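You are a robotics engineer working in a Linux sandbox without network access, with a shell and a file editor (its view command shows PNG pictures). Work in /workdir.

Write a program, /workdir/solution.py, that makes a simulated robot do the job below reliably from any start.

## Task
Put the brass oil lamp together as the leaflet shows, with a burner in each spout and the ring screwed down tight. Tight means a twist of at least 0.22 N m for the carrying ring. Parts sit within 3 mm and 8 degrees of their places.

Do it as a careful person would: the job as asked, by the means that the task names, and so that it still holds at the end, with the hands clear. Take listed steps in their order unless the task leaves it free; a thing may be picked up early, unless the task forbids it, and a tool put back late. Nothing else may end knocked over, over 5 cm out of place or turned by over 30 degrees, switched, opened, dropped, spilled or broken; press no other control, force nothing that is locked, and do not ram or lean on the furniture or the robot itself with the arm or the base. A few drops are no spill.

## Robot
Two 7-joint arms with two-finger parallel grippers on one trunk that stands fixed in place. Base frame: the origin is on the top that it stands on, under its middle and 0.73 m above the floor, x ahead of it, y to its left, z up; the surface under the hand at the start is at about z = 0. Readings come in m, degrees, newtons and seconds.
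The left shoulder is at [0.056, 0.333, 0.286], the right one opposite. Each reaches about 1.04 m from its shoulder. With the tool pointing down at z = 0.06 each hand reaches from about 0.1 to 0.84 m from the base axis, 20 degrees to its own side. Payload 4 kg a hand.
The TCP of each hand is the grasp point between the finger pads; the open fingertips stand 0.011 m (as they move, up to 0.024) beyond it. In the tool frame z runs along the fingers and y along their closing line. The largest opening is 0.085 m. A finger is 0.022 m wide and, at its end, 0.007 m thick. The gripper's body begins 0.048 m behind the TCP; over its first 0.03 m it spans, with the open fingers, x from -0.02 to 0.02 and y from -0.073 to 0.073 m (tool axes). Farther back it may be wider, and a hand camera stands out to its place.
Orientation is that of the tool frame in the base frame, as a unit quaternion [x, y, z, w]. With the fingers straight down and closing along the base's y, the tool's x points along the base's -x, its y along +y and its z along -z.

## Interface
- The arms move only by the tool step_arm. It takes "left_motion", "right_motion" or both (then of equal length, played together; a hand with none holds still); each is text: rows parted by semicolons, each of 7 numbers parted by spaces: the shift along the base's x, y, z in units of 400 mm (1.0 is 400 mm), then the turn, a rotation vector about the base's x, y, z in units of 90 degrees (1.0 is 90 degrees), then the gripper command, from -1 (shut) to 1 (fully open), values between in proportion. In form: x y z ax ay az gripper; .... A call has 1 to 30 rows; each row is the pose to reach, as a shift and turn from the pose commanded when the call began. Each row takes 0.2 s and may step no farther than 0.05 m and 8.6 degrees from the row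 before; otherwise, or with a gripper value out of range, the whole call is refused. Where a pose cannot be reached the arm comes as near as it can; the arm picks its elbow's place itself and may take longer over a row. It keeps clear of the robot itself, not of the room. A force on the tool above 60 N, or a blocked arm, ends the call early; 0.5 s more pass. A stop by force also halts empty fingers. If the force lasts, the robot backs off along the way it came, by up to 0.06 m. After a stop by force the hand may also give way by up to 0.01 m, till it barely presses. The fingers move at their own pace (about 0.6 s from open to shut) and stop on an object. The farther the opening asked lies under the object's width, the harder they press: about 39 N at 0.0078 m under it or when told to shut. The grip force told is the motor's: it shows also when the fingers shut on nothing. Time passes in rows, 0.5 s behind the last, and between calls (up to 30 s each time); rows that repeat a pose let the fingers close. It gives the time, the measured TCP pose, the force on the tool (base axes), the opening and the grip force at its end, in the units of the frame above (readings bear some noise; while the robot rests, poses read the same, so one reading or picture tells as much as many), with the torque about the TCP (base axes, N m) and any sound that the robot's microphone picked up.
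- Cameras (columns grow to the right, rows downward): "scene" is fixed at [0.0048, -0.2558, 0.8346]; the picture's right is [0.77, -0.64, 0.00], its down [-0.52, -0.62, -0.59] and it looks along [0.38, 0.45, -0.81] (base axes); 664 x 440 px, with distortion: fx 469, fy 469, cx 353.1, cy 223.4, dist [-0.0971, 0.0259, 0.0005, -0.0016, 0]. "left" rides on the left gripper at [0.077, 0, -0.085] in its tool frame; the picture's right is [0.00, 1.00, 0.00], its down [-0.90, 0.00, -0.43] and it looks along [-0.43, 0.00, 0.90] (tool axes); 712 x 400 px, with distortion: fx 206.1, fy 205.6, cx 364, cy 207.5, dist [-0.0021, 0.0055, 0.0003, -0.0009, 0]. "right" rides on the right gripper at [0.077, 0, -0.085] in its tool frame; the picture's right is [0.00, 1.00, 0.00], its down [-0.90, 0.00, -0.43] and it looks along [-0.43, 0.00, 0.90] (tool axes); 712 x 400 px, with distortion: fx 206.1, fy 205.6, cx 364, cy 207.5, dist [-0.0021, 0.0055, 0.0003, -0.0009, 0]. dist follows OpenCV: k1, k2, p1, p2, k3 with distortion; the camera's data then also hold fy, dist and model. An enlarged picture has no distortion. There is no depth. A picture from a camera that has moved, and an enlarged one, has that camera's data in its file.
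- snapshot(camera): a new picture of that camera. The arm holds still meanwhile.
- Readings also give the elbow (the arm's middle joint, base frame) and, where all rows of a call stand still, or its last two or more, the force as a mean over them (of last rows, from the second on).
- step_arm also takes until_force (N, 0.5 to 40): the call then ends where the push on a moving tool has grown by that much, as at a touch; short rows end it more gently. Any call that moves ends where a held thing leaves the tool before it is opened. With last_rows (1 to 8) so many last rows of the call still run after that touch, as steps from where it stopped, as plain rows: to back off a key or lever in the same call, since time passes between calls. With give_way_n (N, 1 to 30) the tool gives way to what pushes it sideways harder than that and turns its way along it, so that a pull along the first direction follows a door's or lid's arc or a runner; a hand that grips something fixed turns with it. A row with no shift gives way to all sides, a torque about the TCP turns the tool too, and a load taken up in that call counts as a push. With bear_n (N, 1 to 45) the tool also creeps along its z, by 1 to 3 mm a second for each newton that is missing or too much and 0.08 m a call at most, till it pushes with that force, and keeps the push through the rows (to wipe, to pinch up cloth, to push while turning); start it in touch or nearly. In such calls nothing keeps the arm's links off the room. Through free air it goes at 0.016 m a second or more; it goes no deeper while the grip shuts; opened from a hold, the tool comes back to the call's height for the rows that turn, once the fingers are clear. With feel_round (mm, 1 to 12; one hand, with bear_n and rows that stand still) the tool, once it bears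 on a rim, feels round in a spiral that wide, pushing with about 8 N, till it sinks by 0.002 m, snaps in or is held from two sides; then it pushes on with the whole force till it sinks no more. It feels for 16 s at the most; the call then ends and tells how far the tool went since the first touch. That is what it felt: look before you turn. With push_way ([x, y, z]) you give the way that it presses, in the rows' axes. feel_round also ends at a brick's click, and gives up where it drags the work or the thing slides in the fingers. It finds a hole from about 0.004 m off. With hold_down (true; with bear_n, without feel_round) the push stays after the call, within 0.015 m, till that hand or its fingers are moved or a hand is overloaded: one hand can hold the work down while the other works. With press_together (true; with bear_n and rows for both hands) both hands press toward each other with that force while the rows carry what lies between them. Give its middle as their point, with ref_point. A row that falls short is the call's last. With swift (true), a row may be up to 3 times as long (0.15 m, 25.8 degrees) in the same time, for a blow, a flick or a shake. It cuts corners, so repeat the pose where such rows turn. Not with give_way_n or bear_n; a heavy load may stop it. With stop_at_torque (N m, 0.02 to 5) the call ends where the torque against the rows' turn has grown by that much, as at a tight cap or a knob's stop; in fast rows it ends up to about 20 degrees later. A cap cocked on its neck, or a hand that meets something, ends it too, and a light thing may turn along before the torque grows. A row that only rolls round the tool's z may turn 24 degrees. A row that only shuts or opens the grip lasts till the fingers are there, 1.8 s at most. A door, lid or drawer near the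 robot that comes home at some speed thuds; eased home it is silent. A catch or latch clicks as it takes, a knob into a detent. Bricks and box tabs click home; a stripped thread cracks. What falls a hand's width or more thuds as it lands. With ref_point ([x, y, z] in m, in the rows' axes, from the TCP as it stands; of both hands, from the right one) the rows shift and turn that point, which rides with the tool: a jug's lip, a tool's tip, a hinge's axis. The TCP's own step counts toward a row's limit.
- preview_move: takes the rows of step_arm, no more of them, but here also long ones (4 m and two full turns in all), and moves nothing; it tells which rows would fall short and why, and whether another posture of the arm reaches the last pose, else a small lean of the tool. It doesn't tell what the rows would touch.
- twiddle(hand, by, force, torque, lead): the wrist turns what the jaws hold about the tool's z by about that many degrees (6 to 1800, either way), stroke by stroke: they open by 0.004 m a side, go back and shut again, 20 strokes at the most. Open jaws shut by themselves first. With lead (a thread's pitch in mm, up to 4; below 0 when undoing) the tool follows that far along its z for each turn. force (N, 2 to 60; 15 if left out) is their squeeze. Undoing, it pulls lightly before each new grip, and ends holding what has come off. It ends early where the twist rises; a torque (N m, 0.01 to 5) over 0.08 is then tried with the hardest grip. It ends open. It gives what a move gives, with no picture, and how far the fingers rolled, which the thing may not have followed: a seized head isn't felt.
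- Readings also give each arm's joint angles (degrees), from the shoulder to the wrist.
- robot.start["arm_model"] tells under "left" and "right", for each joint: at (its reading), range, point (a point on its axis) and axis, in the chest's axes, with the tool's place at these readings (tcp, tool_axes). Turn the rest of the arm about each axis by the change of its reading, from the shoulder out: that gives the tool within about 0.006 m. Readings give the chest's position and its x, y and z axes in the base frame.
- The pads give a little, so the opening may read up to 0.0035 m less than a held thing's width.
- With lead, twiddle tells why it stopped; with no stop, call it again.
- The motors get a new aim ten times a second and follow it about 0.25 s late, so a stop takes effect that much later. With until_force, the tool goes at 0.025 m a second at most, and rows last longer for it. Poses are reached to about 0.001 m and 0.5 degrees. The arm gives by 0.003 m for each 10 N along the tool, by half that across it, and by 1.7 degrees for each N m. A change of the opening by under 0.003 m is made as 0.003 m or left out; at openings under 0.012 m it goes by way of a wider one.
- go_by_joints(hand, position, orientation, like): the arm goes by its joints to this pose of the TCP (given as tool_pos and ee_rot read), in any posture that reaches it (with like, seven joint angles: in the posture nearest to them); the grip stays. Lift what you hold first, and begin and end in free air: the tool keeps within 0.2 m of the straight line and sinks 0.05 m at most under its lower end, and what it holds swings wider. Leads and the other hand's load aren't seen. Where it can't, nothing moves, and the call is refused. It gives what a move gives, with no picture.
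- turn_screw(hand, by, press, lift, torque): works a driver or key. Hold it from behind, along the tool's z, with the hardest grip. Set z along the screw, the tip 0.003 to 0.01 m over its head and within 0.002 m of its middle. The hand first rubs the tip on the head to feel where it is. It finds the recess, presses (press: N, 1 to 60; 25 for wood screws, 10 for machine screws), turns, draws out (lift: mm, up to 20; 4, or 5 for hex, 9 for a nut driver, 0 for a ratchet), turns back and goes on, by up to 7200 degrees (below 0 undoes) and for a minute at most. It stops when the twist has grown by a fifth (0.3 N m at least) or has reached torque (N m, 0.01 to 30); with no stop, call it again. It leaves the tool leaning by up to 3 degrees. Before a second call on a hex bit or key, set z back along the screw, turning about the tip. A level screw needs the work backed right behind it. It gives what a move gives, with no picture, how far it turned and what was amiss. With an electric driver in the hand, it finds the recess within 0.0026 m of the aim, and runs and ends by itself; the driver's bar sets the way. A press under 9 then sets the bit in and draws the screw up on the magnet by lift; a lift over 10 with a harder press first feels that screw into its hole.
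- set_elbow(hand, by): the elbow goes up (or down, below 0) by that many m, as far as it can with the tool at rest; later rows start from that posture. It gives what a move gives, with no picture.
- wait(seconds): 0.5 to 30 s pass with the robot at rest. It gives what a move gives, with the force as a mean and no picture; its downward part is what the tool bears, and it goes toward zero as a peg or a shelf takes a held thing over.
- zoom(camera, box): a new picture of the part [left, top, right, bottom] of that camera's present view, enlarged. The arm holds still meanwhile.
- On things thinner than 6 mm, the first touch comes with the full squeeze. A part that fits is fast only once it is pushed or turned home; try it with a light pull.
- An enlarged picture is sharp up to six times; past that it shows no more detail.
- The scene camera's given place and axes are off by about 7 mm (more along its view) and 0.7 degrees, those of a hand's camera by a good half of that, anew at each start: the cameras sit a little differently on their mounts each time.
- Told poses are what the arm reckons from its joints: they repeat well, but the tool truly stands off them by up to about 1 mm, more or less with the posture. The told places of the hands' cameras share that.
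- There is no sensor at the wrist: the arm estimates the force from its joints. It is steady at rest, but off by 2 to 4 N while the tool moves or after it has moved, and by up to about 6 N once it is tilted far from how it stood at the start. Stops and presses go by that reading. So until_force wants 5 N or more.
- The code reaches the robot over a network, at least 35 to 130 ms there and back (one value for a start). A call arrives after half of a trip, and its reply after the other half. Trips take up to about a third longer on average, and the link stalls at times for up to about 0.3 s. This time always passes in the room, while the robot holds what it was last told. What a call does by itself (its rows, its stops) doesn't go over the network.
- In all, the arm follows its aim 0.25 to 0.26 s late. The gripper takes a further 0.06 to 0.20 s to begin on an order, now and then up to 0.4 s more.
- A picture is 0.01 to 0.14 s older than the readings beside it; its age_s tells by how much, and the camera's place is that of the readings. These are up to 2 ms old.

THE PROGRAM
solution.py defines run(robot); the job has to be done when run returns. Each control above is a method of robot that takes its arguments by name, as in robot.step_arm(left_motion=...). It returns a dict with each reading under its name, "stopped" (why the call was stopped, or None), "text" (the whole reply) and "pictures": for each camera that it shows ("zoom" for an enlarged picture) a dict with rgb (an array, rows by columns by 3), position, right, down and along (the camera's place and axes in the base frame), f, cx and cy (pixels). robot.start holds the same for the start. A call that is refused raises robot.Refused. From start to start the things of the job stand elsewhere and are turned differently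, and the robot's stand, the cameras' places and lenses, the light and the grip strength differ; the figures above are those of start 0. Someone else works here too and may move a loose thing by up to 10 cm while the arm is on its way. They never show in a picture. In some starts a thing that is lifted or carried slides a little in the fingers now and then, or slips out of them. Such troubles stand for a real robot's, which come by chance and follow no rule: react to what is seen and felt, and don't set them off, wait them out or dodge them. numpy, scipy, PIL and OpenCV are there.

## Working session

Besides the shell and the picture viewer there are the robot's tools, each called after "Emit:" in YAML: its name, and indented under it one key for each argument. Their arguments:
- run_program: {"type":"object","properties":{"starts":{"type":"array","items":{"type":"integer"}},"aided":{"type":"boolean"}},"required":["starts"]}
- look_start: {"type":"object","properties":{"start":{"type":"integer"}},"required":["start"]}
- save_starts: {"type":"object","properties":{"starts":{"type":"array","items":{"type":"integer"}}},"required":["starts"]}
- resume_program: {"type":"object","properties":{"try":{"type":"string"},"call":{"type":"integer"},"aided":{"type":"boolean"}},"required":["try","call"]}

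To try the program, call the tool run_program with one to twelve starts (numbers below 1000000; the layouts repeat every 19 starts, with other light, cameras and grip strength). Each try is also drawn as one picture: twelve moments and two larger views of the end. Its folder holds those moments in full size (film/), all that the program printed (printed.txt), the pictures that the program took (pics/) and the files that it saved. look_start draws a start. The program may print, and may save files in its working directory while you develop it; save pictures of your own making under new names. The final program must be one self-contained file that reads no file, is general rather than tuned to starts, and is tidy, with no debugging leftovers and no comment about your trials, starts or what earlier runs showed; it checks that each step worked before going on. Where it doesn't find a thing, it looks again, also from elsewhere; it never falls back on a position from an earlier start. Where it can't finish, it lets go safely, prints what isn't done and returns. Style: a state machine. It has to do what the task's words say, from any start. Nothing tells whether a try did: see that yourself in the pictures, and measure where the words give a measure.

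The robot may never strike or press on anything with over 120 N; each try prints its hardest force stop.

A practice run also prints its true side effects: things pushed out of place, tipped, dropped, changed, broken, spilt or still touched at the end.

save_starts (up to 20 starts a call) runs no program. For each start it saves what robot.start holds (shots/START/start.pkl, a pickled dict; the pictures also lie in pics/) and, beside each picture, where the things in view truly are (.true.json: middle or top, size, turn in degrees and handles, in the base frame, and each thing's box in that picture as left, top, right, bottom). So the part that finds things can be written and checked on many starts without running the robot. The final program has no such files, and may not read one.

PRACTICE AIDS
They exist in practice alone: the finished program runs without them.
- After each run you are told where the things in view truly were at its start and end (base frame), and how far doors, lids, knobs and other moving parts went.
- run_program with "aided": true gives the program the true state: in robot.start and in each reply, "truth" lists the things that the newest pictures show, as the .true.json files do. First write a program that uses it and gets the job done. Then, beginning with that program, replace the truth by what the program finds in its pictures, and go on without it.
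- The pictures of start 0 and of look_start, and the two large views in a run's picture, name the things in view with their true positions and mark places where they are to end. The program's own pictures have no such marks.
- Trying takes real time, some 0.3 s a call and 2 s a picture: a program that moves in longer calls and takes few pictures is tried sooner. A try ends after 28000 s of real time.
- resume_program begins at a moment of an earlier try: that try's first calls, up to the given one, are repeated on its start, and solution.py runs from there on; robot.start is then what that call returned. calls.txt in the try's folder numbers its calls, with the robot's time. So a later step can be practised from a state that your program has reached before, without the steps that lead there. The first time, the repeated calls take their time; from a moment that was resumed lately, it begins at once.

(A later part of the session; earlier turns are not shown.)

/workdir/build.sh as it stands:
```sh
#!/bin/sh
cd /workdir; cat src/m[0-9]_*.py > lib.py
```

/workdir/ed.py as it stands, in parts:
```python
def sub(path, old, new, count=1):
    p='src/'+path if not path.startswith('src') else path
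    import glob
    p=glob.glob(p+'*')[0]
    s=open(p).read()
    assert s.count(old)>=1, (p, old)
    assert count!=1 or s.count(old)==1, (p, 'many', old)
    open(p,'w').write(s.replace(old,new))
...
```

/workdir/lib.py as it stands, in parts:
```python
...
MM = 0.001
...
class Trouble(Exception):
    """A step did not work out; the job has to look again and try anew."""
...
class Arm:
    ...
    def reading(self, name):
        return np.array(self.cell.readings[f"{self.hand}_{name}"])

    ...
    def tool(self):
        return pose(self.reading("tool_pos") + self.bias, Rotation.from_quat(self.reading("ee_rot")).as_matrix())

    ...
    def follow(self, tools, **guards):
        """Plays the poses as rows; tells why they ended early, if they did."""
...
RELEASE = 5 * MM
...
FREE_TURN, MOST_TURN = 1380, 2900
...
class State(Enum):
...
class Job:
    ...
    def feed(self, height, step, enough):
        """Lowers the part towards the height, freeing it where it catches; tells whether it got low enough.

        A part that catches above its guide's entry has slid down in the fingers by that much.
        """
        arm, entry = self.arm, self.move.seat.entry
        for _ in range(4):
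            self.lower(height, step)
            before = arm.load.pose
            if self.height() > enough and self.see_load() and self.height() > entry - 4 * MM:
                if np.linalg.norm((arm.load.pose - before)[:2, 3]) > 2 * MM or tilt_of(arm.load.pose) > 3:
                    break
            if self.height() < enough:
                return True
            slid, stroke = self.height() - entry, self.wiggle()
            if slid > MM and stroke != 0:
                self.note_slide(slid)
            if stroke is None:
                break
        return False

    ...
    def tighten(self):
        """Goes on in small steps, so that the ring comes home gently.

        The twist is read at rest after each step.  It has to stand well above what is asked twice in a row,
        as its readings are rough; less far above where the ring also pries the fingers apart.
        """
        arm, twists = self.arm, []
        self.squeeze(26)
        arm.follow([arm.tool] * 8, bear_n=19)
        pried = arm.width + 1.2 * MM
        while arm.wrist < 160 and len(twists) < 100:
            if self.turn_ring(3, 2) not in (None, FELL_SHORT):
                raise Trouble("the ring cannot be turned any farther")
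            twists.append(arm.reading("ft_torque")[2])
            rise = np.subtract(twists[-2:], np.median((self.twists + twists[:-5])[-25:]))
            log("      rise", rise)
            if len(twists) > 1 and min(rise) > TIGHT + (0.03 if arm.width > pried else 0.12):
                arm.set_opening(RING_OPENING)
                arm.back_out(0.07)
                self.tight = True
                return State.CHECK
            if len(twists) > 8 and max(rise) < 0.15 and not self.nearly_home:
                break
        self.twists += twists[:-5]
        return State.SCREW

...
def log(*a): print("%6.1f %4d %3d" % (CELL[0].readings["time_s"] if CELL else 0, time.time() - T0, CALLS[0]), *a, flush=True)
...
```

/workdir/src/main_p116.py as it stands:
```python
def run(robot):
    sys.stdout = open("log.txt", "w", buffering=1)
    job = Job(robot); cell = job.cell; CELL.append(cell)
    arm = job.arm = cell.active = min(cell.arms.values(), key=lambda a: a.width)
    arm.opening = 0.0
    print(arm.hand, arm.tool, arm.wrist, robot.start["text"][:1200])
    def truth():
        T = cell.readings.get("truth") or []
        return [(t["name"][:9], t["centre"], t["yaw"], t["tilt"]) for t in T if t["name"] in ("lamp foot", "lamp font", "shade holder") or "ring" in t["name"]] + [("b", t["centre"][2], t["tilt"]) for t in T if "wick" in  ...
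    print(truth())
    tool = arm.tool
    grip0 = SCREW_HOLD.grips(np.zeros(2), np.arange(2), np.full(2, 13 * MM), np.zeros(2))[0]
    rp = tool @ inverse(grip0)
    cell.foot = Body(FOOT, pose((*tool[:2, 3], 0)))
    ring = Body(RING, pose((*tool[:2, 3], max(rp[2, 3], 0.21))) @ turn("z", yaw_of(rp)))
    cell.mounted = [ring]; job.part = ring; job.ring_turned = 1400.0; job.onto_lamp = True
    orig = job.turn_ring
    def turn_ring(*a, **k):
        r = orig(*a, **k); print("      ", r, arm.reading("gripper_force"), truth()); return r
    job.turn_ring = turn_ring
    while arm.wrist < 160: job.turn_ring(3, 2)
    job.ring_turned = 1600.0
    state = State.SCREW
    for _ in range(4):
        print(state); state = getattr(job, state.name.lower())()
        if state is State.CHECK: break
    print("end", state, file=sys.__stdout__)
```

```bash
cd /workdir; head -c 1800 runs/056_start116/log.txt; echo; python3 - <<'EOF'
import re
L=open('/workdir/runs/056_start116/log.txt').read().split('\n')
for i,l in enumerate(L):
    if 'turned' in l:
        n=L[i+1]
        ys=re.findall(r"\('([a-z ]+)', \[([^\]]*)\], (-?[\d.]+), (-?[\d.]+)\)",n)
        print(l[16:].replace('turned','').replace('total',''), n.split('[')[0].strip()[-40:], ' '.join(f"{a[-4:]}:{y}" for a,c,y,t in ys), [t for t in re.findall(r"\('b', [\d.]+, (\d+)\)",n) if t!='0'])
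    elif 'State' in l or 'regrip' in l or 'stopped' in l or 'before' in l: print(l[:200])
EOF
```

```text
right [[ 0.85  0.53 -0.    0.35]
 [ 0.53 -0.85 -0.   -0.07]
 [-0.    0.   -1.    0.27]
 [ 0.    0.    0.    1.  ]] 13.8 time_s: 1314.2
left_tool_pos: [0.2998, 0.6208, 0.3788]
left_ee_rot: [0.924, 0.383, 0.002, 0.0]
left_contact_force: [1.3, -0.3, 1.8]
left_ft_torque: [-0.1, -0.02, 0.15]
left_width: 0.0338
left_gripper_force: 0.0
left_joint angles: [-3.8, 11.4, 59.1, 85.5, -9.9, 88.4, 17.5]
left_elbow: [0.1479, 0.3439, 0.6969]
right_tool_pos: [0.3485, -0.0667, 0.2689]
right_ee_rot: [0.962, 0.274, -0.001, 0.001]
right_contact_force: [2.0, -2.1, -5.7]
right_ft_torque: [0.11, 0.22, 0.13]
right_width: 0.0076
right_gripper_force: 20.3
right_joint angles: [32.8, 14.2, -11.9, 97.7, 3.2, 68.5, -13.8]
right_elbow: [0.1491, -0.2789, 0.694]
right joints allow a turn about the tool's z of: [170.0, -250.0]
chest position: [0.0, -0.0002, 0.2859]
chest axes: [[1.0, 0.0, -0.0001], [0.0, 1.0, 0.0], [0.0001, 0.0, 1.0]]
[('lamp foot', [0.349, -0.067, 0.111], -5.0, 0), ('lamp font', [0.349, -0.067, 0.123], -9.0, 0), ('shade hol', [0.349, -0.067, 0.21], -99.0, 0), ('carrying ', [0.349, -0.067, 0.242], 32.0, 0), ('b', 0.141, 0), ('b', 0.141, 0), ('b', 0.141, 0), ('b', 0.141, 0)]
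1315.2 1865   0    turned 3  total 1403 z 268.9 wrist 17 [ 2.7 -0.8 -2.6] [0.02 0.28 0.12] 0.0076
       None 20.8 [('lamp foot', [0.349, -0.067, 0.111], -5.0, 0), ('lamp font', [0.349, -0.067, 0.123], -9.0, 0), ('shade hol', [0.349, -0.067, 0.21], -99.0, 0), ('carrying ', [0.349, -0.067, 0.242], 29.0, 0), ('b', 0.141, 0), ('b', 0.141, 0), ('b', 0.141, 0), ('b', 0.141, 0)]
1316.1 1869   0    turned 3  total 1406 z 268.8 wrist 19 [ 2.3 -0.5 -4.3] [0.04 0.26 0.17] 0.0076
       None 19.9 [('lamp foot', [0.349, -0.067, 0.111], -5.0, 0), ('lamp font', [0.349, -0.067, 0.123], -9.0, 0), ('shade hol', [0.349, -0.067, 0.21], 
    3   1403 z 268.9 wrist 17 [ 2.7 -0.8 -2.6] [0.02 0.28 0.12] 0.0076 None 20.8 foot:-5.0 font:-9.0  hol:-99.0 ing :29.0 []
    3   1406 z 268.8 wrist 19 [ 2.3 -0.5 -4.3] [0.04 0.26 0.17] 0.0076 None 19.9 foot:-5.0 font:-9.0  hol:-99.0 ing :26.0 []
    3   1409 z 268.8 wrist 22 [ 2.9  0.  -5.2] [-0.12  0.31  0.16] 0.0076 None 20.8 foot:-5.0 font:-9.0  hol:-99.0 ing :23.0 []
    3   1412 z 268.8 wrist 25 [ 1.2  0.1 -4.9] [-0.13  0.04  0.22] 0.0076 None 20.9 foot:-5.0 font:-9.0  hol:-99.0 ing :20.0 []
    3   1415 z 268.8 wrist 28 [ 3.1 -0.6 -3.2] [0.06 0.45 0.18] 0.0076 None 21.0 foot:-5.0 font:-9.0  hol:-99.0 ing :17.0 []
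    3   1418 z 268.8 wrist 31 [ 0.1 -1.3 -3.1] [ 0.2  -0.09  0.12] 0.0076 None 20.9 foot:-5.0 font:-9.0  hol:-99.0 ing :13.0 []
    3   1421 z 268.8 wrist 34 [ 1.1 -0.3 -4.3] [0.14 0.06 0.08] 0.0076 None 20.8 foot:-5.0 font:-9.0  hol:-99.0 ing :11.0 []
    3   1424 z 268.8 wrist 37 [ 2.5 -0.2 -3.1] [0.13 0.26 0.08] 0.0076 None 21.3 foot:-5.0 font:-9.0  hol:-99.0 ing :7.0 []
    3   1427 z 268.8 wrist 39 [ 2.6  0.2 -3.8] [-0.02  0.37  0.1 ] 0.0076 None 20.8 foot:-5.0 font:-9.0  hol:-99.0 ing :5.0 []
    3   1430 z 268.8 wrist 42 [ 4.3 -0.4 -4.4] [0.07 0.6  0.14] 0.0076 None 21.0 foot:-5.0 font:-9.0  hol:-99.0 ing :2.0 []
    3   1433 z 268.8 wrist 45 [ 1.7 -1.4 -6.2] [0.2  0.18 0.12] 0.0076 None 20.6 foot:-5.0 font:-9.0  hol:-99.0 ing :-1.0 []
    3   1436 z 268.8 wrist 48 [ 2.1 -0.3 -4.5] [-0.04  0.28  0.24] 0.0076 None 20.3 foot:-5.0 font:-9.0  hol:-99.0 ing :-4.0 []
    3   1439 z 268.8 wrist 51 [ 0.7  0.2 -2.9] [-0.04  0.03  0.28] 0.0076 None 21.2 foot:-5.0 font:-9.0  hol:-99.0 ing :-7.0 []
    3   1442 z 268.8 wrist 54 [ 2.1 -0.1 -3.7] [-0.14  0.37  0.39] 0.0076 None 21.3 foot:-5.0 font:-9.0  hol:-99.0 ing :-10.0 []
    3   1445 z 268.8 wrist 56 [ 2.1 -0.7 -5.3] [-0.13  0.28  0.35] 0.0079 None 20.7 foot:-5.0 font:-9.0  hol:-99.0 ing :-13.0 []
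    3   1448 z 268.8 wrist 59 [ 1.6 -1.2 -4.4] [-0.09  0.18  0.35] 0.0079 None 21.5 foot:-5.0 font:-9.0  hol:-99.0 ing :-16.0 []
    3   1451 z 268.8 wrist 62 [ 1.6 -1.  -4.8] [-0.06  0.14  0.45] 0.0079 None 21.1 foot:-5.0 font:-9.0  hol:-99.0 ing :-18.0 []
    3   1454 z 268.8 wrist 65 [ 3.4 -0.9 -4.9] [-0.02  0.39  0.27] 0.0079 None 20.9 foot:-6.0 font:-9.0  hol:-99.0 ing :-21.0 []
    3   1457 z 268.9 wrist 68 [ 1.1 -0.9 -2.9] [0.02 0.31 0.29] 0.0079 None 20.8 foot:-9.0 font:-13.0  hol:-103.0 ing :-25.0 []
    3   1460 z 269.0 wrist 71 [ 2.8 -1.3 -6.9] [-0.03  0.32  0.42] 0.0079 None 20.8 foot:-11.0 font:-15.0  hol:-105.0 ing :-27.0 []
    4   1463 z 269.2 wrist 74 [ 2.2 -0.4 -5.3] [-0.03  0.15  0.1 ] 0.0076 None 20.7 foot:-15.0 font:-19.0  hol:-109.0 ing :-31.0 []
    3   1466 z 269.3 wrist 77 [ 1.4 -1.2 -5.3] [-0.11  0.33 -0.02] 0.0076 None 21.2 foot:-18.0 font:-22.0  hol:-112.0 ing :-34.0 []
    3   1469 z 269.6 wrist 79 [ 1.5 -0.7 -9. ] [0.23 0.34 0.06] 0.0076 None 20.9 foot:-21.0 font:-25.0  hol:-115.0 ing :-37.0 []
    3   1472 z 269.8 wrist 83 [ 4.2  1.3 -8.9] [0.02 0.41 0.07] 0.0076 None 20.8 foot:-24.0 font:-28.0  hol:-118.0 ing :-40.0 []
    3   1475 z 269.9 wrist 86 [ 3.  -0.8 -6.8] [-0.26  0.12  0.18] 0.0076 None 20.7 foot:-27.0 font:-31.0  hol:-121.0 ing :-43.0 ['1', '1', '1', '1']
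    3   1478 z 270.1 wrist 88 [ 2.2 -2.8 -7.8] [0.28 0.42 0.28] 0.0076 None 21.2 foot:-30.0 font:-34.0  hol:-124.0 ing :-47.0 []
    3   1481 z 270.0 wrist 91 [ 2.2  0.  -7.7] [0.04 0.54 0.17] 0.0076 None 21.0 foot:-33.0 font:-37.0  hol:-127.0 ing :-49.0 []
    3   1484 z 270.0 wrist 94 [ 0.6  1.2 -3.9] [-0.01  0.25  0.08] 0.0076 None 21.2 foot:-36.0 font:-40.0  hol:-130.0 ing :-52.0 ['1', '1', '1', '1']
    3   1487 z 270.0 wrist 97 [ 2.9  1.6 -7.4] [-0.14  0.03  0.16] 0.0076 None 21.0 foot:-39.0 font:-43.0  hol:-133.0 ing :-56.0 ['1', '1', '1', '1']
    3   1490 z 270.2 wrist 100 [ 2.4  0.4 -5.7] [-0.31 -0.13  0.14] 0.0076 None 20.3 foot:-42.0 font:-46.0  hol:-136.0 ing :-58.0 []
    3   1493 z 270.2 wrist 103 [ 2.2 -2.3 -5.9] [-0.12  0.19 -0.01] 0.0076 None 20.7 foot:-45.0 font:-49.0  hol:-139.0 ing :-61.0 []
    3   1496 z 270.3 wrist 106 [ 1.7 -0.1 -6.1] [-0.18  0.52 -0.02] 0.0076 None 20.8 foot:-48.0 font:-52.0  hol:-142.0 ing :-64.0 []
    3   1499 z 270.1 wrist 108 [ 0.2 -0.2 -4.8] [0.09 0.63 0.11] 0.0076 None 20.5 foot:-51.0 font:-55.0  hol:-145.0 ing :-67.0 ['1', '1', '1', '1']
    3   1502 z 270.3 wrist 111 [ 1.8  0.9 -4.2] [0.07 0.61 0.13] 0.0076 None 21.0 foot:-54.0 font:-58.0  hol:-148.0 ing :-70.0 ['1', '1', '1', '1']
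    3   1505 z 270.4 wrist 114 [ 3.1  0.5 -5. ] [0.   0.28 0.19] 0.0076 None 21.2 foot:-57.0 font:-61.0  hol:-151.0 ing :-73.0 ['1', '1', '1', '1']
    3   1508 z 270.5 wrist 117 [ 4.8 -1.4 -5.4] [-0.19  0.38  0.07] 0.0076 None 20.4 foot:-60.0 font:-64.0  hol:-154.0 ing :-76.0 ['1', '1', '1', '1']
    3   1511 z 270.5 wrist 120 [ 3.4 -0.6 -3.7] [-0.34  0.14  0.16] 0.0076 None 21.1 foot:-63.0 font:-67.0  hol:-157.0 ing :-80.0 ['1', '1', '1', '1']
    3   1514 z 270.5 wrist 123 [ 1.7 -2.  -5.3] [-0.13  0.37  0.07] 0.0076 None 21.1 foot:-66.0 font:-70.0  hol:-160.0 ing :-83.0 ['1', '1', '1', '1']
    3   1517 z 270.5 wrist 125 [-2.5 -2.2 -5.5] [0.29 0.03 0.14] 0.0076 None 20.5 foot:-69.0 font:-72.0  hol:-163.0 ing :-85.0 ['1', '1', '1', '1']
    3   1520 z 270.6 wrist 128 [ 1.  -0.1 -5.7] [0.2  0.28 0.22] 0.0076 None 20.8 foot:-72.0 font:-76.0  hol:-166.0 ing :-88.0 ['1', '1', '1', '1']
    3   1523 z 270.7 wrist 132 [ 0.5  2.5 -3.2] [-0.15 -0.06  0.25] 0.0076 None 20.4 foot:-75.0 font:-79.0  hol:-169.0 ing :-91.0 ['1', '1', '1', '1']
    3   1526 z 270.7 wrist 134 [ 2.   1.1 -5.5] [-0.11 -0.01  0.13] 0.0076 None 21.1 foot:-78.0 font:-82.0  hol:-172.0 ing :-94.0 ['1', '1', '1', '1']
    3   1529 z 270.7 wrist 137 [ 5.3 -2.  -4.4] [-0.05  0.25  0.16] 0.0076 None 21.5 foot:-81.0 font:-85.0  hol:-175.0 ing :-97.0 ['1', '1', '1', '1']
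    3   1532 z 270.7 wrist 140 [ 1.9 -3.  -3.2] [0.08 0.09 0.1 ] 0.0076 None 21.0 foot:-84.0 font:-87.0  hol:-178.0 ing :-100.0 ['1', '1', '1', '1']
    3   1535 z 271.1 wrist 143 [ 1.7 -3.7 -5.5] [ 0.14  0.35 -0.04] 0.0076 None 20.5 foot:-87.0 font:-91.0  hol:179.0 ing :-103.0 ['1', '1', '1', '1']
    3   1538 z 271.0 wrist 146 [-0.6 -1.2 -3.4] [0.02 0.37 0.06] 0.0076 None 21.0 foot:-90.0 font:-94.0  hol:176.0 ing :-106.0 ['1', '1', '1', '1']
    3   1541 z 271.0 wrist 148 [-0.1  1.1 -3. ] [-0.02  0.32  0.08] 0.0076 None 20.7 foot:-93.0 font:-96.0  hol:173.0 ing :-109.0 ['1', '1', '1', '1']
    3   1544 z 271.2 wrist 152 [ 3.3  3.  -2.8] [-0.22  0.3   0.06] 0.0076 None 20.5 foot:-96.0 font:-100.0  hol:170.0 ing :-113.0 ['1', '1', '1', '1']
    3   1547 z 271.1 wrist 154 [ 3.   0.  -4.5] [0.07 0.03 0.04] 0.0076 None 21.0 foot:-99.0 font:-103.0  hol:167.0 ing :-115.0 ['1', '1', '1', '1']
    3   1550 z 271.1 wrist 158 [ 2.7 -1.1 -2.1] [-0.27 -0.09  0.04] 0.0076 None 21.3 foot:-102.0 font:-106.0  hol:164.0 ing :-118.0 ['1', '1', '1', '1']
    3   1553 z 271.2 wrist 160 [ 4.  -3.6 -1.5] [-0.16  0.21  0.06] 0.0076 None 20.6 foot:-105.0 font:-109.0  hol:161.0 ing :-121.0 ['1', '1', '1', '1']
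State.SCREW
1373.1 2022   0    before [1.4 0.  1.1]
1384.6 2054   0    regrip [ 4.9 -3.3 -1.7] 5.7 0.0079
1386.3 2060   0    stopped: stopped in row 4 (right hand): the torque grew by the amount asked; the commanded pose is now the measured one [347.2 -66.4 270.4] [ 2.5 -0.9  1.8] 0.0083
    17   1617 z 270.4 wrist 4 [ 2.5 -0.9  1.8] [0.05 0.46 0.49] 0.0083 manded pose is now the measured one 19.4 foot:-114.0 font:-117.0  hol:153.0 ing :-135.0 ['27']
       stopped in row 4 (right hand): the torque grew by the amount asked; the commanded pose is now the measured one 19.4 [('lamp foot', [0.345, -0.07, 0.111], -114.0, 0), ('lamp font', [0.346, -0.07
State.TIGHTEN
    3   1620 z 263.1 wrist 7 [ 1.6 -3.4 14.8] [0.19 0.27 0.68] 0.0097 None 20.5 foot:-114.0 font:-117.0  hol:152.0 ing :-136.0 ['27']
    3   1623 z 263.1 wrist 10 [ 1.1 -3.8 12.4] [0.24 0.19 0.71] 0.0108 None 21.1 foot:-114.0 font:-118.0  hol:152.0 ing :-137.0 ['27']
```

```bash
cd /workdir && for r in 053_start107 053_start113; do echo == $r; grep -E "turned|regrip|before|stopped|== (SCREW|TIGHTEN|CHECK)" runs/$r/log.txt | awk '/SCREW/{f=1} f' | grep -v "==" | cut -c1-150 | awk 'NR<=9 || /before|regrip/ && NR>22 || (NR>26 && NR%4==0)' | head -32; done
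```

```text
== 053_start107
 958.0 1257 482    turned 70  total 70 z 272.9 wrist -52 [ 1.3 -5.  10.8] [-0.31  0.14  0.18] 0.0076
 961.9 1263 485    before [-0.2 -0.3  0.4]
 963.7 1267 486    regrip [-1.8 -1.7  0.9] 25.4 0.0081
 969.6 1289 487    turned 182  total 252 z 278.4 wrist 115 [-3.3 -5.2 12.8] [-0.24  0.31  0.08] 0.0081
 979.7 1299 491    before [-0.7 -0.3  0.8]
 981.1 1302 492    regrip [-1.6 -1.7  1.1] 26.2 0.0081
 987.6 1326 493    turned 179  total 431 z 279.0 wrist 115 [-3.9 -5.6 12.3] [-0.24  0.23  0.12] 0.0081
 997.9 1336 497    before [-1.3  0.1  1.6]
 997.9 1341 498       JOLT 3 SCREW set_opening/grip_ring/regrip_ring
1054.5 1451 524    before [ 0.4 -0.7 -0.1]
1056.5 1455 525    regrip [ 0.3 -0.9  0. ] 25.8 0.0081
1071.1 1478 530    before [-0.5 -0.4  0.1]
1072.9 1481 531    regrip [-1.8  1.1  1.2] 25.4 0.0081
1088.3 1512 536    before [ 1.1 -0.6  0.8]
1089.9 1516 537    regrip [ 1.  -0.5  0.9] 27.3 0.0076
1096.0 1541 538    turned 179  total 1327 z 274.9 wrist 114 [-3.1 -4.8 13.6] [-0.06  0.21  0.14] 0.0081
1105.9 1550 542    before [0.  0.2 0.1]
1107.7 1554 543    regrip [0.  0.7 0.7] 25.5 0.0076
1114.5 1571 547    before [-0.1 -0.2  1.4]
1115.9 1574 548    regrip [ 1.2 -2.2  1.5] 26.0 0.0076
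1121.0 1594 552    turned 3  total 1389 z 275.0 wrist 7 [-0.8 -5.5 18.8] [-0.23  0.28  0.18] 0.0081
1124.8 1608 556    turned 3  total 1401 z 274.9 wrist 17 [-1.5 -7.1 17.7] [0.04 0.13 0.12] 0.0076
1128.7 1623 560    turned 3  total 1413 z 274.6 wrist 28 [-2.3 -5.7 16.9] [-0.18  0.03  0.1 ] 0.0076
1132.5 1638 564    turned 3  total 1425 z 274.6 wrist 39 [-2.4 -5.6 17.8] [-0.21 -0.05  0.15] 0.0076
1136.4 1652 568    turned 3  total 1437 z 274.5 wrist 50 [-0.1 -2.6 17.2] [-0.32  0.24  0.19] 0.0076
1140.2 1665 572    turned 3  total 1449 z 274.3 wrist 61 [ 1.6 -3.4 17.7] [-0.17  0.3   0.51] 0.0081
== 053_start113
 952.9 1228 501    turned 70  total 70 z 274.2 wrist -61 [-4.6 -1.9 10.6] [-0.43 -0.19 -0.04] 0.0076
 957.7 1235 504    before [ 0.   1.4 -0.5]
 959.1 1237 505    regrip [-2.  -0.3  0.2] 25.9 0.0076
 966.4 1263 506    turned 189  total 258 z 280.1 wrist 128 [-5.7 -2.6 13.5] [-0.02 -0.08 -0.02] 0.0076
 977.0 1272 510    before [-0.6  0.4  0.1]
 978.5 1275 511    regrip [-0.7  0.4  0.2] 26.1 0.0076
 985.1 1298 512    turned 182  total 440 z 279.3 wrist 130 [-4.2 -4.1 12.1] [-0.09 -0.15  0.06] 0.0076
 995.8 1309 516    before [-0.1  1.9 -0.4]
 998.0 1314 517    regrip [ 0.1  1.9 -0.2] 18.4 0.0076
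1094.4 1505 546    before [ 0.3  1.3 -1.1]
1096.6 1510 547    regrip [ 0.3  1.4 -0.9] 18.8 0.0079
1102.8 1524 551    before [ 0.6  0.5 -0.4]
1105.3 1531 552    regrip [ 0.6  0.9 -0.5] 25.1 0.0079
1109.7 1547 555    turned 3  total 1383 z 276.8 wrist -8 [-2.9 -3.5 17.3] [-0.19  0.27 -0.04] 0.0079
1113.8 1564 559    turned 3  total 1395 z 276.6 wrist 4 [-3.2 -4.6 18.2] [-0.22  0.21 -0.16] 0.0079
1118.0 1580 563    turned 3  total 1407 z 275.9 wrist 16 [-4.4 -3.9 18.2] [-0.2   0.21 -0.12] 0.0076
1122.2 1597 567    turned 3  total 1419 z 275.9 wrist 27 [-4.  -3.3 17.9] [-0.38  0.05 -0.14] 0.0076
1126.5 1612 571    turned 3  total 1430 z 275.6 wrist 39 [-5.7 -3.  17.2] [-0.23  0.1  -0.05] 0.0079
1130.7 1625 575    turned 3  total 1442 z 275.5 wrist 51 [-6.  -2.6 18. ] [-0.27  0.08  0.09] 0.0079
1134.8 1638 579    turned 3  total 1454 z 275.4 wrist 63 [-3.2 -0.7 14.6] [-0.17  0.08  0.27] 0.0079
```

```bash
cd /workdir && cat > bear.py <<'EOF'
import glob,re,sys
# first TIGHTEN step after each bear: z, force, and grip force
for d in sorted(glob.glob('runs/0[45]*_start*')):
    try: L=open(d+'/log.txt').read().split('\n')
    except: continue
    out=[];g=None
    for i,l in enumerate(L):
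        if 'regrip' in l: g=l.split(']')[1].split()[0]
        if '== TIGHTEN' in l:
            st=[]
            for m in L[i+1:i+6]:
                if 'stopped' in m: st.append(m.split('stopped:')[1][:70])
                if 'turned' in m:
                    z=re.search(r'z ([\d.]+)',m).group(1); f=re.search(r'\[([^\]]*)\]',m).group(1).split()[2]
                    out.append(f"{z}/{f}/g{g}"+(str(st) if st else '')); break
    if out: print(d[5:],' '.join(out))
EOF
python3 bear.py | tail -70 | cut -c1-230
```

```text
Traceback (most recent call last):
  File "/workdir/bear.py", line 8, in <module>
    if 'regrip' in l: g=l.split(']')[1].split()[0]
                        ~~~~~~~~~~~~~~~~~~~~~~~^^^
IndexError: list index out of range
```

```bash
cd /workdir && sed -i "s/if 'regrip' in l: g=/if ' regrip \[' in l: g=/" bear.py && python3 bear.py | tail -64 | cut -c1-200
```

```text
Traceback (most recent call last):
  File "/workdir/bear.py", line 8, in <module>
    if ' regrip [' in l: g=l.split(']')[1].split()[0]
                           ~~~~~~~~~~~~~~~~~~~~~~~^^^
IndexError: list index out of range
```

```bash
cd /workdir && sed -i "s/g=l.split(']')\[1\].split()\[0\]/g=(l.split(']')[1].split() or ['?'])[0]/" bear.py && python3 bear.py | tail -64 | cut -c1-200
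```

```text
040_start38 275.8/19./g?
040_start39 274.5/18.8/g?
040_start40 274.9/19.7/g?
040_start43 279.3/20.8/g? 277.8/19./g? 274.9/19.4/g? 275.1/18.7/g?
040_start44 276.8/19./g? 274.0/18.8/g? 273.5/20.8/g?
040_start46 276.7/20.1/g?
040_start50 278.0/20./g? 274.4/19.8/g?
040_start55 276.2/18.7/g?
042_start48 276.9/21.1/g? 277.2/19.2/g? 275.5/19.2/g? 275.4/20.8/g? 276.9/20.7/g? 276.4/18.3/g? 276.3/21.9/g? 275.6/19.5/g? 276.0/19.5/g? 275.7/19.9/g? 276.0/20.6/g? 275.5/18.8/g? 275.3/19.3/g? 275.4/
042_start49 280.8/18.7/g? 280.1/19.2/g? 279.8/18.4/g? 278.4/19.3/g? 277.4/19.3/g? 277.8/19.3/g? 275.9/19.1/g? 277.0/20.1/g? 277.0/22.1/g? 276.1/18.7/g? 275.6/20.1/g? 276.7/20.9/g? 276.9/19.8/g? 275.7/
042_start57 278.7/17.4/g? 278.4/20.5/g? 278.2/20.1/g? 275.7/21.9/g? 274.6/19.4/g? 275.2/20.3/g? 277.3/20.2/g? 276.7/19.2/g? 273.7/17.6/g? 275.0/19.4/g? 272.2/17./g? 275.8/19.5/g? 276.1/21.9/g? 274.9/2
042_start58 275.9/20.6/g? 275.9/19.8/g? 275.4/17.4/g? 275.6/17.4/g? 274.7/20.4/g? 274.2/20.3/g? 275.2/20.9/g? 275.1/20./g? 275.0/19.7/g? 274.7/21.6/g? 273.8/19.4/g? 274.3/17.1/g? 274.8/21.1/g?
042_start59 275.5/17.6/g? 277.2/19.4/g? 275.4/18.1/g? 275.3/21.3/g? 276.0/20.7/g? 275.3/20.1/g? 276.2/20.1/g? 276.3/20.4/g? 275.8/22./g? 275.7/21.4/g? 275.7/18.2/g? 275.7/20.1/g? 276.6/19.3/g?
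042_start60 281.1/19.7/g? 278.9/18.8/g? 277.6/19.3/g? 276.8/21.8/g? 276.1/19.2/g? 275.4/17.4/g? 275.0/19.1/g? 275.4/19.2/g? 275.2/22.6/g? 276.1/17.7/g? 275.4/17.5/g? 275.6/17.6/g? 275.2/16.9/g? 276.7/
042_start61 276.9/16.7/g? 272.3/17.9/g? 272.8/17.8/g? 268.9/15./g? 271.3/16.9/g? 273.5/19.6/g? 270.3/20.5/g? 270.0/19./g? 272.3/18.7/g? 272.1/19.5/g? 270.3/16.6/g? 269.4/16.7/g? 272.9/19.1/g? 272.4/18
042_start62 277.9/19.4/g? 274.7/19./g? 276.3/21.3/g? 276.6/19.2/g? 277.0/21.2/g? 276.6/20.3/g? 276.1/17.2/g? 275.8/19.8/g? 276.6/18.8/g? 276.6/18.9/g? 276.5/20.6/g? 276.7/18./g? 276.1/18.2/g? 276.8/19
043_start63 278.0/19.7/g? 276.2/18./g? 275.4/20.2/g?
043_start64 280.0/17.5/g? 275.4/18.1/g?
043_start65 276.8/19.5/g?
043_start66 277.5/17.8/g?
043_start67 274.7/17.9/g?
043_start68 276.3/18.8/g?
043_start69 275.6/19.5/g?
043_start70 269.1/15.6/gNone 276.5/19.1/g? 272.9/20.3/g?
045_start71 275.9/17.2/g?
045_start72 275.6/18./g?
045_start73 279.4/19./g? 276.3/18.3/g?
045_start74 278.7/19.6/g? 275.2/17.8/g?
045_start75 276.5/18.4/g?
045_start76 277.4/18.1/g?
045_start77 275.2/20.8/g?
045_start78 271.8/19./g?
048_start79 262.1/19.2/g4.3 259.0/17.4/g5.2 258.8/18.8/g6.1 268.3/19.3/g3.6
048_start80 279.8/16.8/g34.9 279.4/17.3/g35.7 278.7/19.1/g20.9 275.5/20.5/g21.2
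048_start81 276.2/16.5/g20.6
048_start82 261.5/20.1/g3.3 271.7/18.7/g2.6 270.5/19.8/g5.6
048_start83 274.5/19.8/g21.4
048_start84 278.8/19.1/g31.9 278.2/19.3/g31.2 276.5/17.2/g18.9 276.4/16./g31.7
048_start85 278.2/19.4/g34.5 275.7/19.8/g34.8
048_start86 274.2/17.5/g17.1 270.6/17.8/g23.8 271.9/18.9/g24.1
049_start87 273.9/18.4/g23.9 270.8/17.9/g23.6
049_start88 279.7/17.2/g32.1 276.5/16.8/g30.6
049_start89 276.1/18.6/g36.7
049_start90 275.6/19.1/g20.2 275.3/19./g33.0
049_start91 275.3/18.1/g33.1 276.3/18.1/g31.1 275.9/18.4/g30.9
049_start92 278.4/18.1/g29.5
049_start93 275.7/18.3/g35.5
049_start94 276.0/17./g36.7 275.4/17./g35.7
050_start100 274.4/16.9/g21.0
050_start101 275.9/16.9/g30.7
050_start102 279.4/17.1/g26.5 275.9/19.5/g19.1
050_start95 276.0/19.3/g19.7 275.3/19.2/g27.7
050_start96 279.2/19.7/g23.9 276.2/19.5/g24.9 275.2/19.4/g18.5 275.3/17./g24.5
050_start97 269.7/17.8/g20.3
050_start98 278.0/17.7/g21.4 271.5/17.7/g20.4 272.6/18.6/g20.9
050_start99 277.2/18.5/g37.5
053_start107 276.9/19.6/g25.8 275.1/19.7/g26.0
053_start109 277.0/19.2/g30.2
053_start110 274.8/18./g32.2
053_start113 276.8/17.3/g25.1
```

```bash
cd /workdir && cat > scr.py <<'EOF'
import glob,sys
# durations of the calls in the longest stretch without pictures (the screwing)
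for d in sorted(glob.glob('runs/'+sys.argv[1]+'*_start*')):
    L=[l.split() for l in open(d+'/calls.txt')]
    zs=[i for i,l in enumerate(L) if l[3]=='zoom']
    a,b=max(zip(zs,zs[1:]),key=lambda p:p[1]-p[0])
    ds=[float(L[i][1])-float(L[i-1][1]) for i in range(a+1,b)]
    out=[];n=0
    for x in ds:
        if 0.75<x<1.05: n+=1; continue
        if n: out.append(f"[{n}]"); n=0
        out.append("%.1f"%x)
    print(d[5:],a,b,' '.join(out))
EOF
python3 scr.py 052 | cut -c1-700; python3 scr.py 054 | cut -c1-900
```

```text
052_start109 665 769 1.5 3.1 1.3 1.4 4.0 2.8 1.9 [1] 1.3 1.8 6.8 1.9 6.0 0.7 1.4 1.3 6.6 1.8 5.9 [1] 1.3 1.6 1.8 2.2 [9] 1.8 0.7 1.4 2.0 4.3 1.8 5.9 [1] 1.3 1.8 5.7 2.0 6.0 [1] 1.4 1.6 5.7 1.8 5.9 [1] 1.3 1.8 6.2 1.9 6.0 0.7 1.4 1.9 7.4 1.8 5.9 [1] 1.3 2.0 1.9 1.8 0.7 1.4 1.8 2.1 [15] 1.1 [11] 1.8 2.5 2.6
052_start110 565 658 1.8 2.6 1.4 1.4 1.4 1.4 4.2 4.0 1.8 [1] 1.4 1.5 6.2 1.8 6.0 [1] 1.4 1.8 5.8 2.0 6.1 [1] 1.4 2.1 5.8 1.8 6.0 [1] 1.4 1.4 5.8 1.8 6.0 [1] 1.3 1.8 5.8 1.8 6.0 [1] 1.4 1.8 6.2 1.8 6.0 [1] 1.3 1.4 9.8 1.8 6.0 [1] 1.4 2.3 1.8 2.0 [1] 1.4 1.8 2.2 [1] 1.1 [27] 1.8 2.6 3.3
052_start111 513 615 1.7 2.4 1.3 1.4 1.3 1.4 4.3 3.1 1.8 0.7 1.4 2.0 6.4 1.7 6.0 0.7 1.4 1.3 5.8 1.9 6.0 0.7 1.4 1.5 7.0 2.2 5.9 [1] 1.3 2.0 6.5 2.0 6.0 [1] 1.3 1.6 7.7 1.8 5.9 [1] 1.3 1.8 6.9 1.8 5.9 [1] 1.3 1.8 9.1 [1] 2.1 [2] 1.1 [6] 2.0 5.9 [1] 1.3 2.5 1.5 2.6 0.7 1.4 2.0 [1] 2.2 [2] 1.1 [23] 1.7 2.6 2.9
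052_start112 465 555 1.8 2.6 1.3 1.4 3.5 2.7 1.8 0.7 1.4 1.5 8.8 2.0 5.9 [1] 1.4 1.5 5.8 1.9 6.0 [1] 1.3 1.6 5.7 2.0 6.1 [1] 1.3 1.8 6.9 1.8 5.9 [1] 1.3 1.4 6.1 2.0 6.0 0.7 1.4 1.7 5.8 1.7 6.0 0.7 1.4 1.9 5.8 2.2 6.0 0.7 1.3 1.8 2.3 2.0 [1] 1.3 1.4 2.1 [27] 1.4 2.2 2.5 2.2
052_start113 422 525 1.8 2.5 1.5 1.4 1.5 1.5 3.5 2.9 1.9 [1] 1.5 1.4 10.8 1.1 2.2 1.1 [1] 1.1 [1] 1.1 [1] 1.1 1.1 [1] 2.3 6.0 [1] 1.4 1.5 5.2 2.3 6.1 [1] 1.4 1.9 7.4 2.1 6.1 [1] 1.6 1.9 7.0 1.9 6.0 [1] 1.5 1.8 8.3 2.1 6.0 [1] 1.4 1.6 9.4 1.9 6.1 [1] 1.5 2.0 7.1 2.0 6.1 [1] 1.5 1.6 1.9 1.9 [1] 1.5 1.4 1.1 2.3 [2] 1.1 1.1 [1] 1.1 [1] 1.1 1.1 [1] 1.1 [1] 1.1 [1] 1.1 1.2 1.1 1.1 [2] 1.1 1.1 [1] 1.1 [1] 1.1 [1] 1.9 2.7 3.2
052_start114 450 539 1.8 3.0 1.4 1.4 1.4 4.3 4.0 1.8 [1] 1.4 1.4 8.4 1.8 6.0 [1] 1.4 1.7 7.0 1.9 6.1 [1] 1.5 1.6 7.8 1.8 6.3 [1] 1.4 1.4 5.8 2.0 6.0 [1] 1.4 1.6 8.4 1.8 6.0 [1] 1.4 1.4 8.6 1.9 6.1 [1] 1.4 2.2 5.8 2.0 6.1 [1] 1.4 1.8 2.0 2.0 [1] 1.4 2.2 1.2 2.2 [11] 1.2 [3] 1.1 [6] 1.1 [2] 2.1 2.6 2.5
052_start115 429 522 1.7 2.1 1.4 1.4 2.4 [3] 2.7 3.2 1.9 [1] 1.3 1.8 6.8 1.7 6.0 [1] 1.3 1.4 8.5 2.0 6.0 0.7 1.4 1.7 6.2 2.0 5.9 [1] 1.3 1.8 7.4 1.8 5.9 [1] 1.3 2.0 5.7 2.0 6.0 0.7 1.4 1.5 7.4 2.0 5.9 [1] 1.3 1.6 5.8 1.9 6.0 [1] 1.3 1.8 1.7 1.8 0.7 1.4 1.4 [1] 2.2 [14] 1.1 [7] 1.1 [3] 1.8 2.6 1.9
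054_start116 506 705 1.6 3.1 1.4 1.3 1.3 1.4 2.6 2.7 1.9 [1] 1.3 1.4 5.7 8.5 2.4 6.0 [1] 1.3 1.4 5.7 1.8 [1] 2.1 [9] 2.1 [1] 1.3 5.7 5.8 2.3 [1] 2.2 [9] 1.8 5.9 [1] 1.3 5.7 5.8 6.3 1.8 5.9 0.7 1.4 5.7 5.8 4.3 [1] 2.1 [9] 1.9 [1] 1.3 1.4 5.7 6.5 1.8 5.9 [1] 1.3 5.8 5.7 8.9 1.8 5.9 [1] 1.3 5.7 5.8 5.2 [1] 2.1 [9] 1.7 6.0 [1] 1.3 5.8 5.7 7.2 1.7 6.0 0.7 1.3 5.8 5.7 3.3 2.0 0.7 1.4 1.3 5.8 [1] 1.1 [27] 1.7 [30] 2.3 6.0 [1] 1.3 5.8 5.7 [1] 2.2 [3] 2.1 2.6 5.3
054_start117 471 645 1.8 2.9 1.4 1.4 1.4 1.4 3.5 3.6 1.9 [1] 1.4 5.8 5.8 4.3 [1] 2.2 [5] 1.1 [2] 1.1 1.8 6.0 [1] 1.4 1.6 5.8 9.7 1.8 6.0 [1] 1.4 5.9 5.8 10.0 2.2 6.0 [1] 1.5 5.8 5.8 6.4 2.1 6.0 [1] 1.4 1.4 5.8 2.8 [1] 2.3 [4] 1.1 [6] 2.1 [1] 1.4 5.8 5.8 7.3 2.0 6.0 [1] 1.4 5.9 5.8 2.4 [1] 2.2 1.2 [3] 1.1 [4] 1.8 [1] 1.5 5.8 5.8 4.4 2.0 6.1 [1] 1.4 5.8 5.8 5.8 [1] 2.1 1.1 [4] 1.2 [3] 1.8 6.0 [1] 1.4 1.4 5.8 1.2 1.8 2.2 [4] 1.1 [2] 1.1 [1] 2.7 [1] 1.4 5.8 5.8 3.6 1.9 [1] 1.4 5.8 5.8 [1] 2.2 [1] 1.1 [4] 1.1 [2] 1.1 [4] 1.1 [1] 1.1 [5] 1.1 [2] 1.8 2.6 2.8
054_start118 433 533 1.7 3.0 1.4 1.3 4.2 2.7 1.8 [1] 1.3 1.4 6.2 1.8 5.9 [1] 1.4 1.7 5.8 2.0 6.0 0.7 1.4 1.8 9.6 2.2 [9] 2.0 6.0 [1] 1.4 2.2 6.2 1.8 6.0 0.7 1.4 1.6 5.8 2.0 6.0 0.7 1.4 1.4 5.7 1.8 6.0 [1] 1.3 2.4 7.3 2.8 5.9 [1] 1.4 1.9 2.0 1.8 [1] 1.4 1.9 1.2 2.2 [27] 2.0 2.5 2.6
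054_start119 395 425 1.6 [6] 1.1 [19] 1.4 2.3
054_start120 484 612 1.7 3.0 1.4 1.3 1.3 1.4 4.3 1.5 2.1 [9] 1.7 [1] 1.3 1.4 5.0 2.2 [9] 1.8 5.9 [1] 1.3 1.8 7.9 2.0 5.9 [1] 1.3 1.9 6.3 2.0 5.9 [1] 1.4 1.7 7.2 1.8 5.9 [1] 1.4 2.1 6.3 2.5 6.0 [1] 1.4 1.8 1.2 1.1 2.2 [9] 1.8 0.7 1.4 1.5 4.8 1.8 5.9 [1] 1.4 1.7 8.6 1.9 6.0 0.7 1.4 1.5 2.6 1.7 [1] 1.3 1.8 2.1 [13] 1.1 [3] 1.1 [10] 1.7 2.6 2.3
054_start121 456 556 1.8 2.5 1.4 1.4 1.4 4.4 3.2 2.0 0.7 1.4 2.1 5.8 1.8 5.9 [1] 1.4 1.8 7.4 2.0 6.0 0.7 1.4 1.8 6.1 1.8 6.0 [1] 1.4 1.6 8.1 2.0 6.0 [1] 1.4 1.9 5.7 2.0 6.0 [1] 1.4 1.7 5.2 2.2 [9] 1.8 6.0 [1] 1.3 1.9 9.6 1.8 6.0 [1] 1.3 1.6 2.2 2.0 [1] 1.4 2.1 1.2 2.2 [9] 1.1 [16] 2.0 2.6 2.3
```

```bash
cd /workdir && cat > slips.py <<'EOF'
import glob,re,collections
S=collections.defaultdict(lambda:[0,0,[]])
for d in sorted(glob.glob('runs/0[345]*_start*')):
    if int(d[5:8])<37: continue
    try: L=open(d+'/log.txt').read().split('\n')
    except: continue
    key=None;name=None
    for i,l in enumerate(L):
        m=re.search(r' plan (\w+)(?: holder)? (True|False)',l)
        if m: name=m.group(1); onto=m.group(2)
        m=re.search(r' shut ([\d.]+) ([\d.]+)',l)
        if m and name:
            w=float(m.group(1))*1e3
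            key=(name,int(round(w/6)*6)); S[key][0]+=1; t0=float(l.split()[0])
        if key and 'slipped out' in l:
            S[key][1]+=1
            st=[x for x in L[i-2:i] if 'stopped' in x]
            z=re.findall(r'\[([^\]]*)\]',st[-1])[0].split()[2] if st and '[' in st[-1] else '?'
            S[key][2].append(f"{d[5:].replace('_start','/')}:z{z[:3]}"); key=None
        if '== RELEASE' in l or '== SCREW' in l: key=None
for k in sorted(S): print(k,S[k][0],S[k][1],' '.join(S[k][2]))
EOF
python3 slips.py
```

```text
('burner', 12) 11 1 042/61:z169
('burner', 18) 382 10 038/23:z145 038/23:z188 039/47:z302 040/39:z255 040/39:z50. 040/44:z61. 040/44:z304 042/58:z? 048/85:z50. 050/101:z194
('burner', 30) 1 0 
('burner', 36) 5 0 
('dome', 24) 90 6 037/34:z403 039/47:z178 040/40:z235 042/61:z90. 048/85:z167 049/94:z90.
('font', 48) 96 3 037/35:z84. 040/55:z224 043/68:z173
('ring', 6) 84 3 038/19:z367 038/20:z94. 040/44:z199
('ring', 18) 10 1 050/99:z159
('ring', 42) 112 2 050/99:z74. 053/109:z64.
('ring', 60) 22 0 
('ring', 66) 1 0 
('shade', 0) 9 0 
('shade', 24) 77 1 050/96:z62.
```

```bash
cd /workdir && cat ed.py && python3 - <<'EOF'
from ed import sub
sub('m7','FREE_TURN, MOST_TURN = 1380, 2900\n','FREE_TURN, MOST_TURN = 1380, 2300\nLEAST_PRESS = 7.0\n')
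sub('m7','return -20 < self.ring_turned - FREE_TURN < 200','return self.ring_turned > FREE_TURN - 20')
sub('m7','''        arm, free = self.arm, FREE_TURN - self.ring_turned
''','''        arm = self.arm
''')
sub('m7','''        most = 70 if not self.ring_turned else free if 0 < free < 200 else 200
''','''        most = min(FREE_TURN - self.ring_turned, 200) if self.ring_turned else 70
''')
sub('m7','''        """One quick stroke; the first is short, and the last ends before the ring is home.

        Pressing on the ring keeps the foot from turning along.
        """
''','''        """One quick stroke; the first is short, and the last ends before the ring is home."""
''')
sub('m7','''    def tighten(self):
''','''    @property
    def pressing(self):
        return self.arm.reading("contact_force")[2] > LEAST_PRESS

    def press_on_ring(self):
        """Keeps the foot from turning along.  Weak fingers press less, as they would slide down the ring."""
        arm = self.arm
        for _ in range(4):
            stopped = arm.follow([arm.tool] * 8, bear_n=float(np.clip(0.7 * arm.reading("gripper_force"), 13, 19)))
            log("   press", stopped, arm.tool[2, 3] * 1e3, arm.reading("contact_force"), arm.reading("gripper_force"))
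            if self.pressing:
                return
        raise Trouble("the hand cannot press on the ring")

    def tighten(self):
''')
sub('m7','''        arm.follow([arm.tool] * 8, bear_n=19)
        pried = arm.width + 1.2 * MM
        while arm.wrist < 160 and len(twists) < 100:
''','''        self.press_on_ring()
        pried = arm.width + 1.2 * MM
        while arm.wrist < 160 and len(twists) < 100:
            if not self.pressing:
                self.press_on_ring()
''')
EOF
python3 - <<'EOF'
s=open('/workdir/src/main_p116.py').read()
a=s.index('    while arm.wrist < 160'); b=s.index('    for _ in range(4):')
s=s[:a]+'    job.ring_turned = 1380.0; job.twists = [0.1] * 10\n    state = State.TIGHTEN\n'+s[b:]
s=s.replace('robot.start["text"][:1200]','robot.start["text"][:1800], robot.start.get("stopped")')
open('/workdir/src/main_p116.py','w').write(s)
EOF
./build.sh; cat lib.py src/main_p116.py > solution.py; python3 -c "import ast;ast.parse(open('solution.py').read())"
```

```text
def sub(path, old, new, count=1):
    p='src/'+path if not path.startswith('src') else path
    import glob
    p=glob.glob(p+'*')[0]
    s=open(p).read()
    assert s.count(old)>=1, (p, old)
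    assert count!=1 or s.count(old)==1, (p, 'many', old)
    open(p,'w').write(s.replace(old,new))
def between(path, first, last, new):
    """replaces from first up to (not including) last"""
    import glob
    p=glob.glob('src/'+path+'*')[0]; s=open(p).read()
    a=s.index(first); b=len(s) if last is None else s.index(last,a+1)
    open(p,'w').write(s[:a]+new+s[b:])
def thru(path, first, last, new):
    """replaces from first up to and including last"""
    import glob
    p=glob.glob('src/'+path+'*')[0]; s=open(p).read()
    a=s.index(first); b=s.index(last,a)+len(last)
    open(p,'w').write(s[:a]+new+s[b:])
```

Emit:
resume_program:
  try: "054_start116"
  call: 633
  aided: true

```text
start 116: the program ran to its end; ended at 1342 s after 33 calls; force stops 0; side effects: none; picture: runs/057_start116/film.png
truly, at the start (base frame, m): lamp foot middle [0.348, -0.068, 0.111], turned -5.0 degrees; lamp font middle [0.288, 0.137, 0.039], turned 75.0 degrees; wick burner middle [0.283, -0.15, 0.008], turned -180.0 degrees; wick burner middle [0.19, -0.251, 0.017], turned 168.0 degrees; wick burner middle [0.356, -0.152, 0.008], turned 2.0 degrees; wick burner middle [0.309, -0.393, 0.017], turned -163.0 degrees; font dome middle [0.427, 0.192, 0.036], turned 150.0 degrees; shade holder middle [0.434, -0.334, 0.04], turned -103.0 degrees; carrying ring middle [0.312, -0.233, 0.024], turned 25.0 degrees; pegged board middle [0.378, 0.163, 0.013], turned -89.0 degrees; burner board middle [0.387, -0.257, 0.013], turned -89.0 degrees; lamp leaflet middle [0.604, -0.042, 0.133], turned -89.0 degrees
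truly, at the end (base frame, m): lamp foot middle [0.349, -0.067, 0.111], turned -5.0 degrees; lamp font middle [0.349, -0.067, 0.123], turned -9.0 degrees; wick burner middle [0.414, -0.077, 0.141], turned -12.0 degrees; wick burner middle [0.284, -0.056, 0.141], turned -62.0 degrees; wick burner middle [0.339, -0.131, 0.141], turned -59.0 degrees; wick burner middle [0.359, -0.001, 0.141], turned -110.0 degrees; font dome middle [0.349, -0.068, 0.166], turned 121.0 degrees; shade holder middle [0.349, -0.067, 0.21], turned -99.0 degrees; carrying ring middle [0.349, -0.067, 0.241], turned -30.0 degrees; lamp leaflet middle [0.604, -0.042, 0.133], turned -89.0 degrees; burner board middle [0.387, -0.257, 0.013], turned -89.0 degrees; pegged board middle [0.378, 0.163, 0.013], turned -89.0 degrees
end State.CHECK
```

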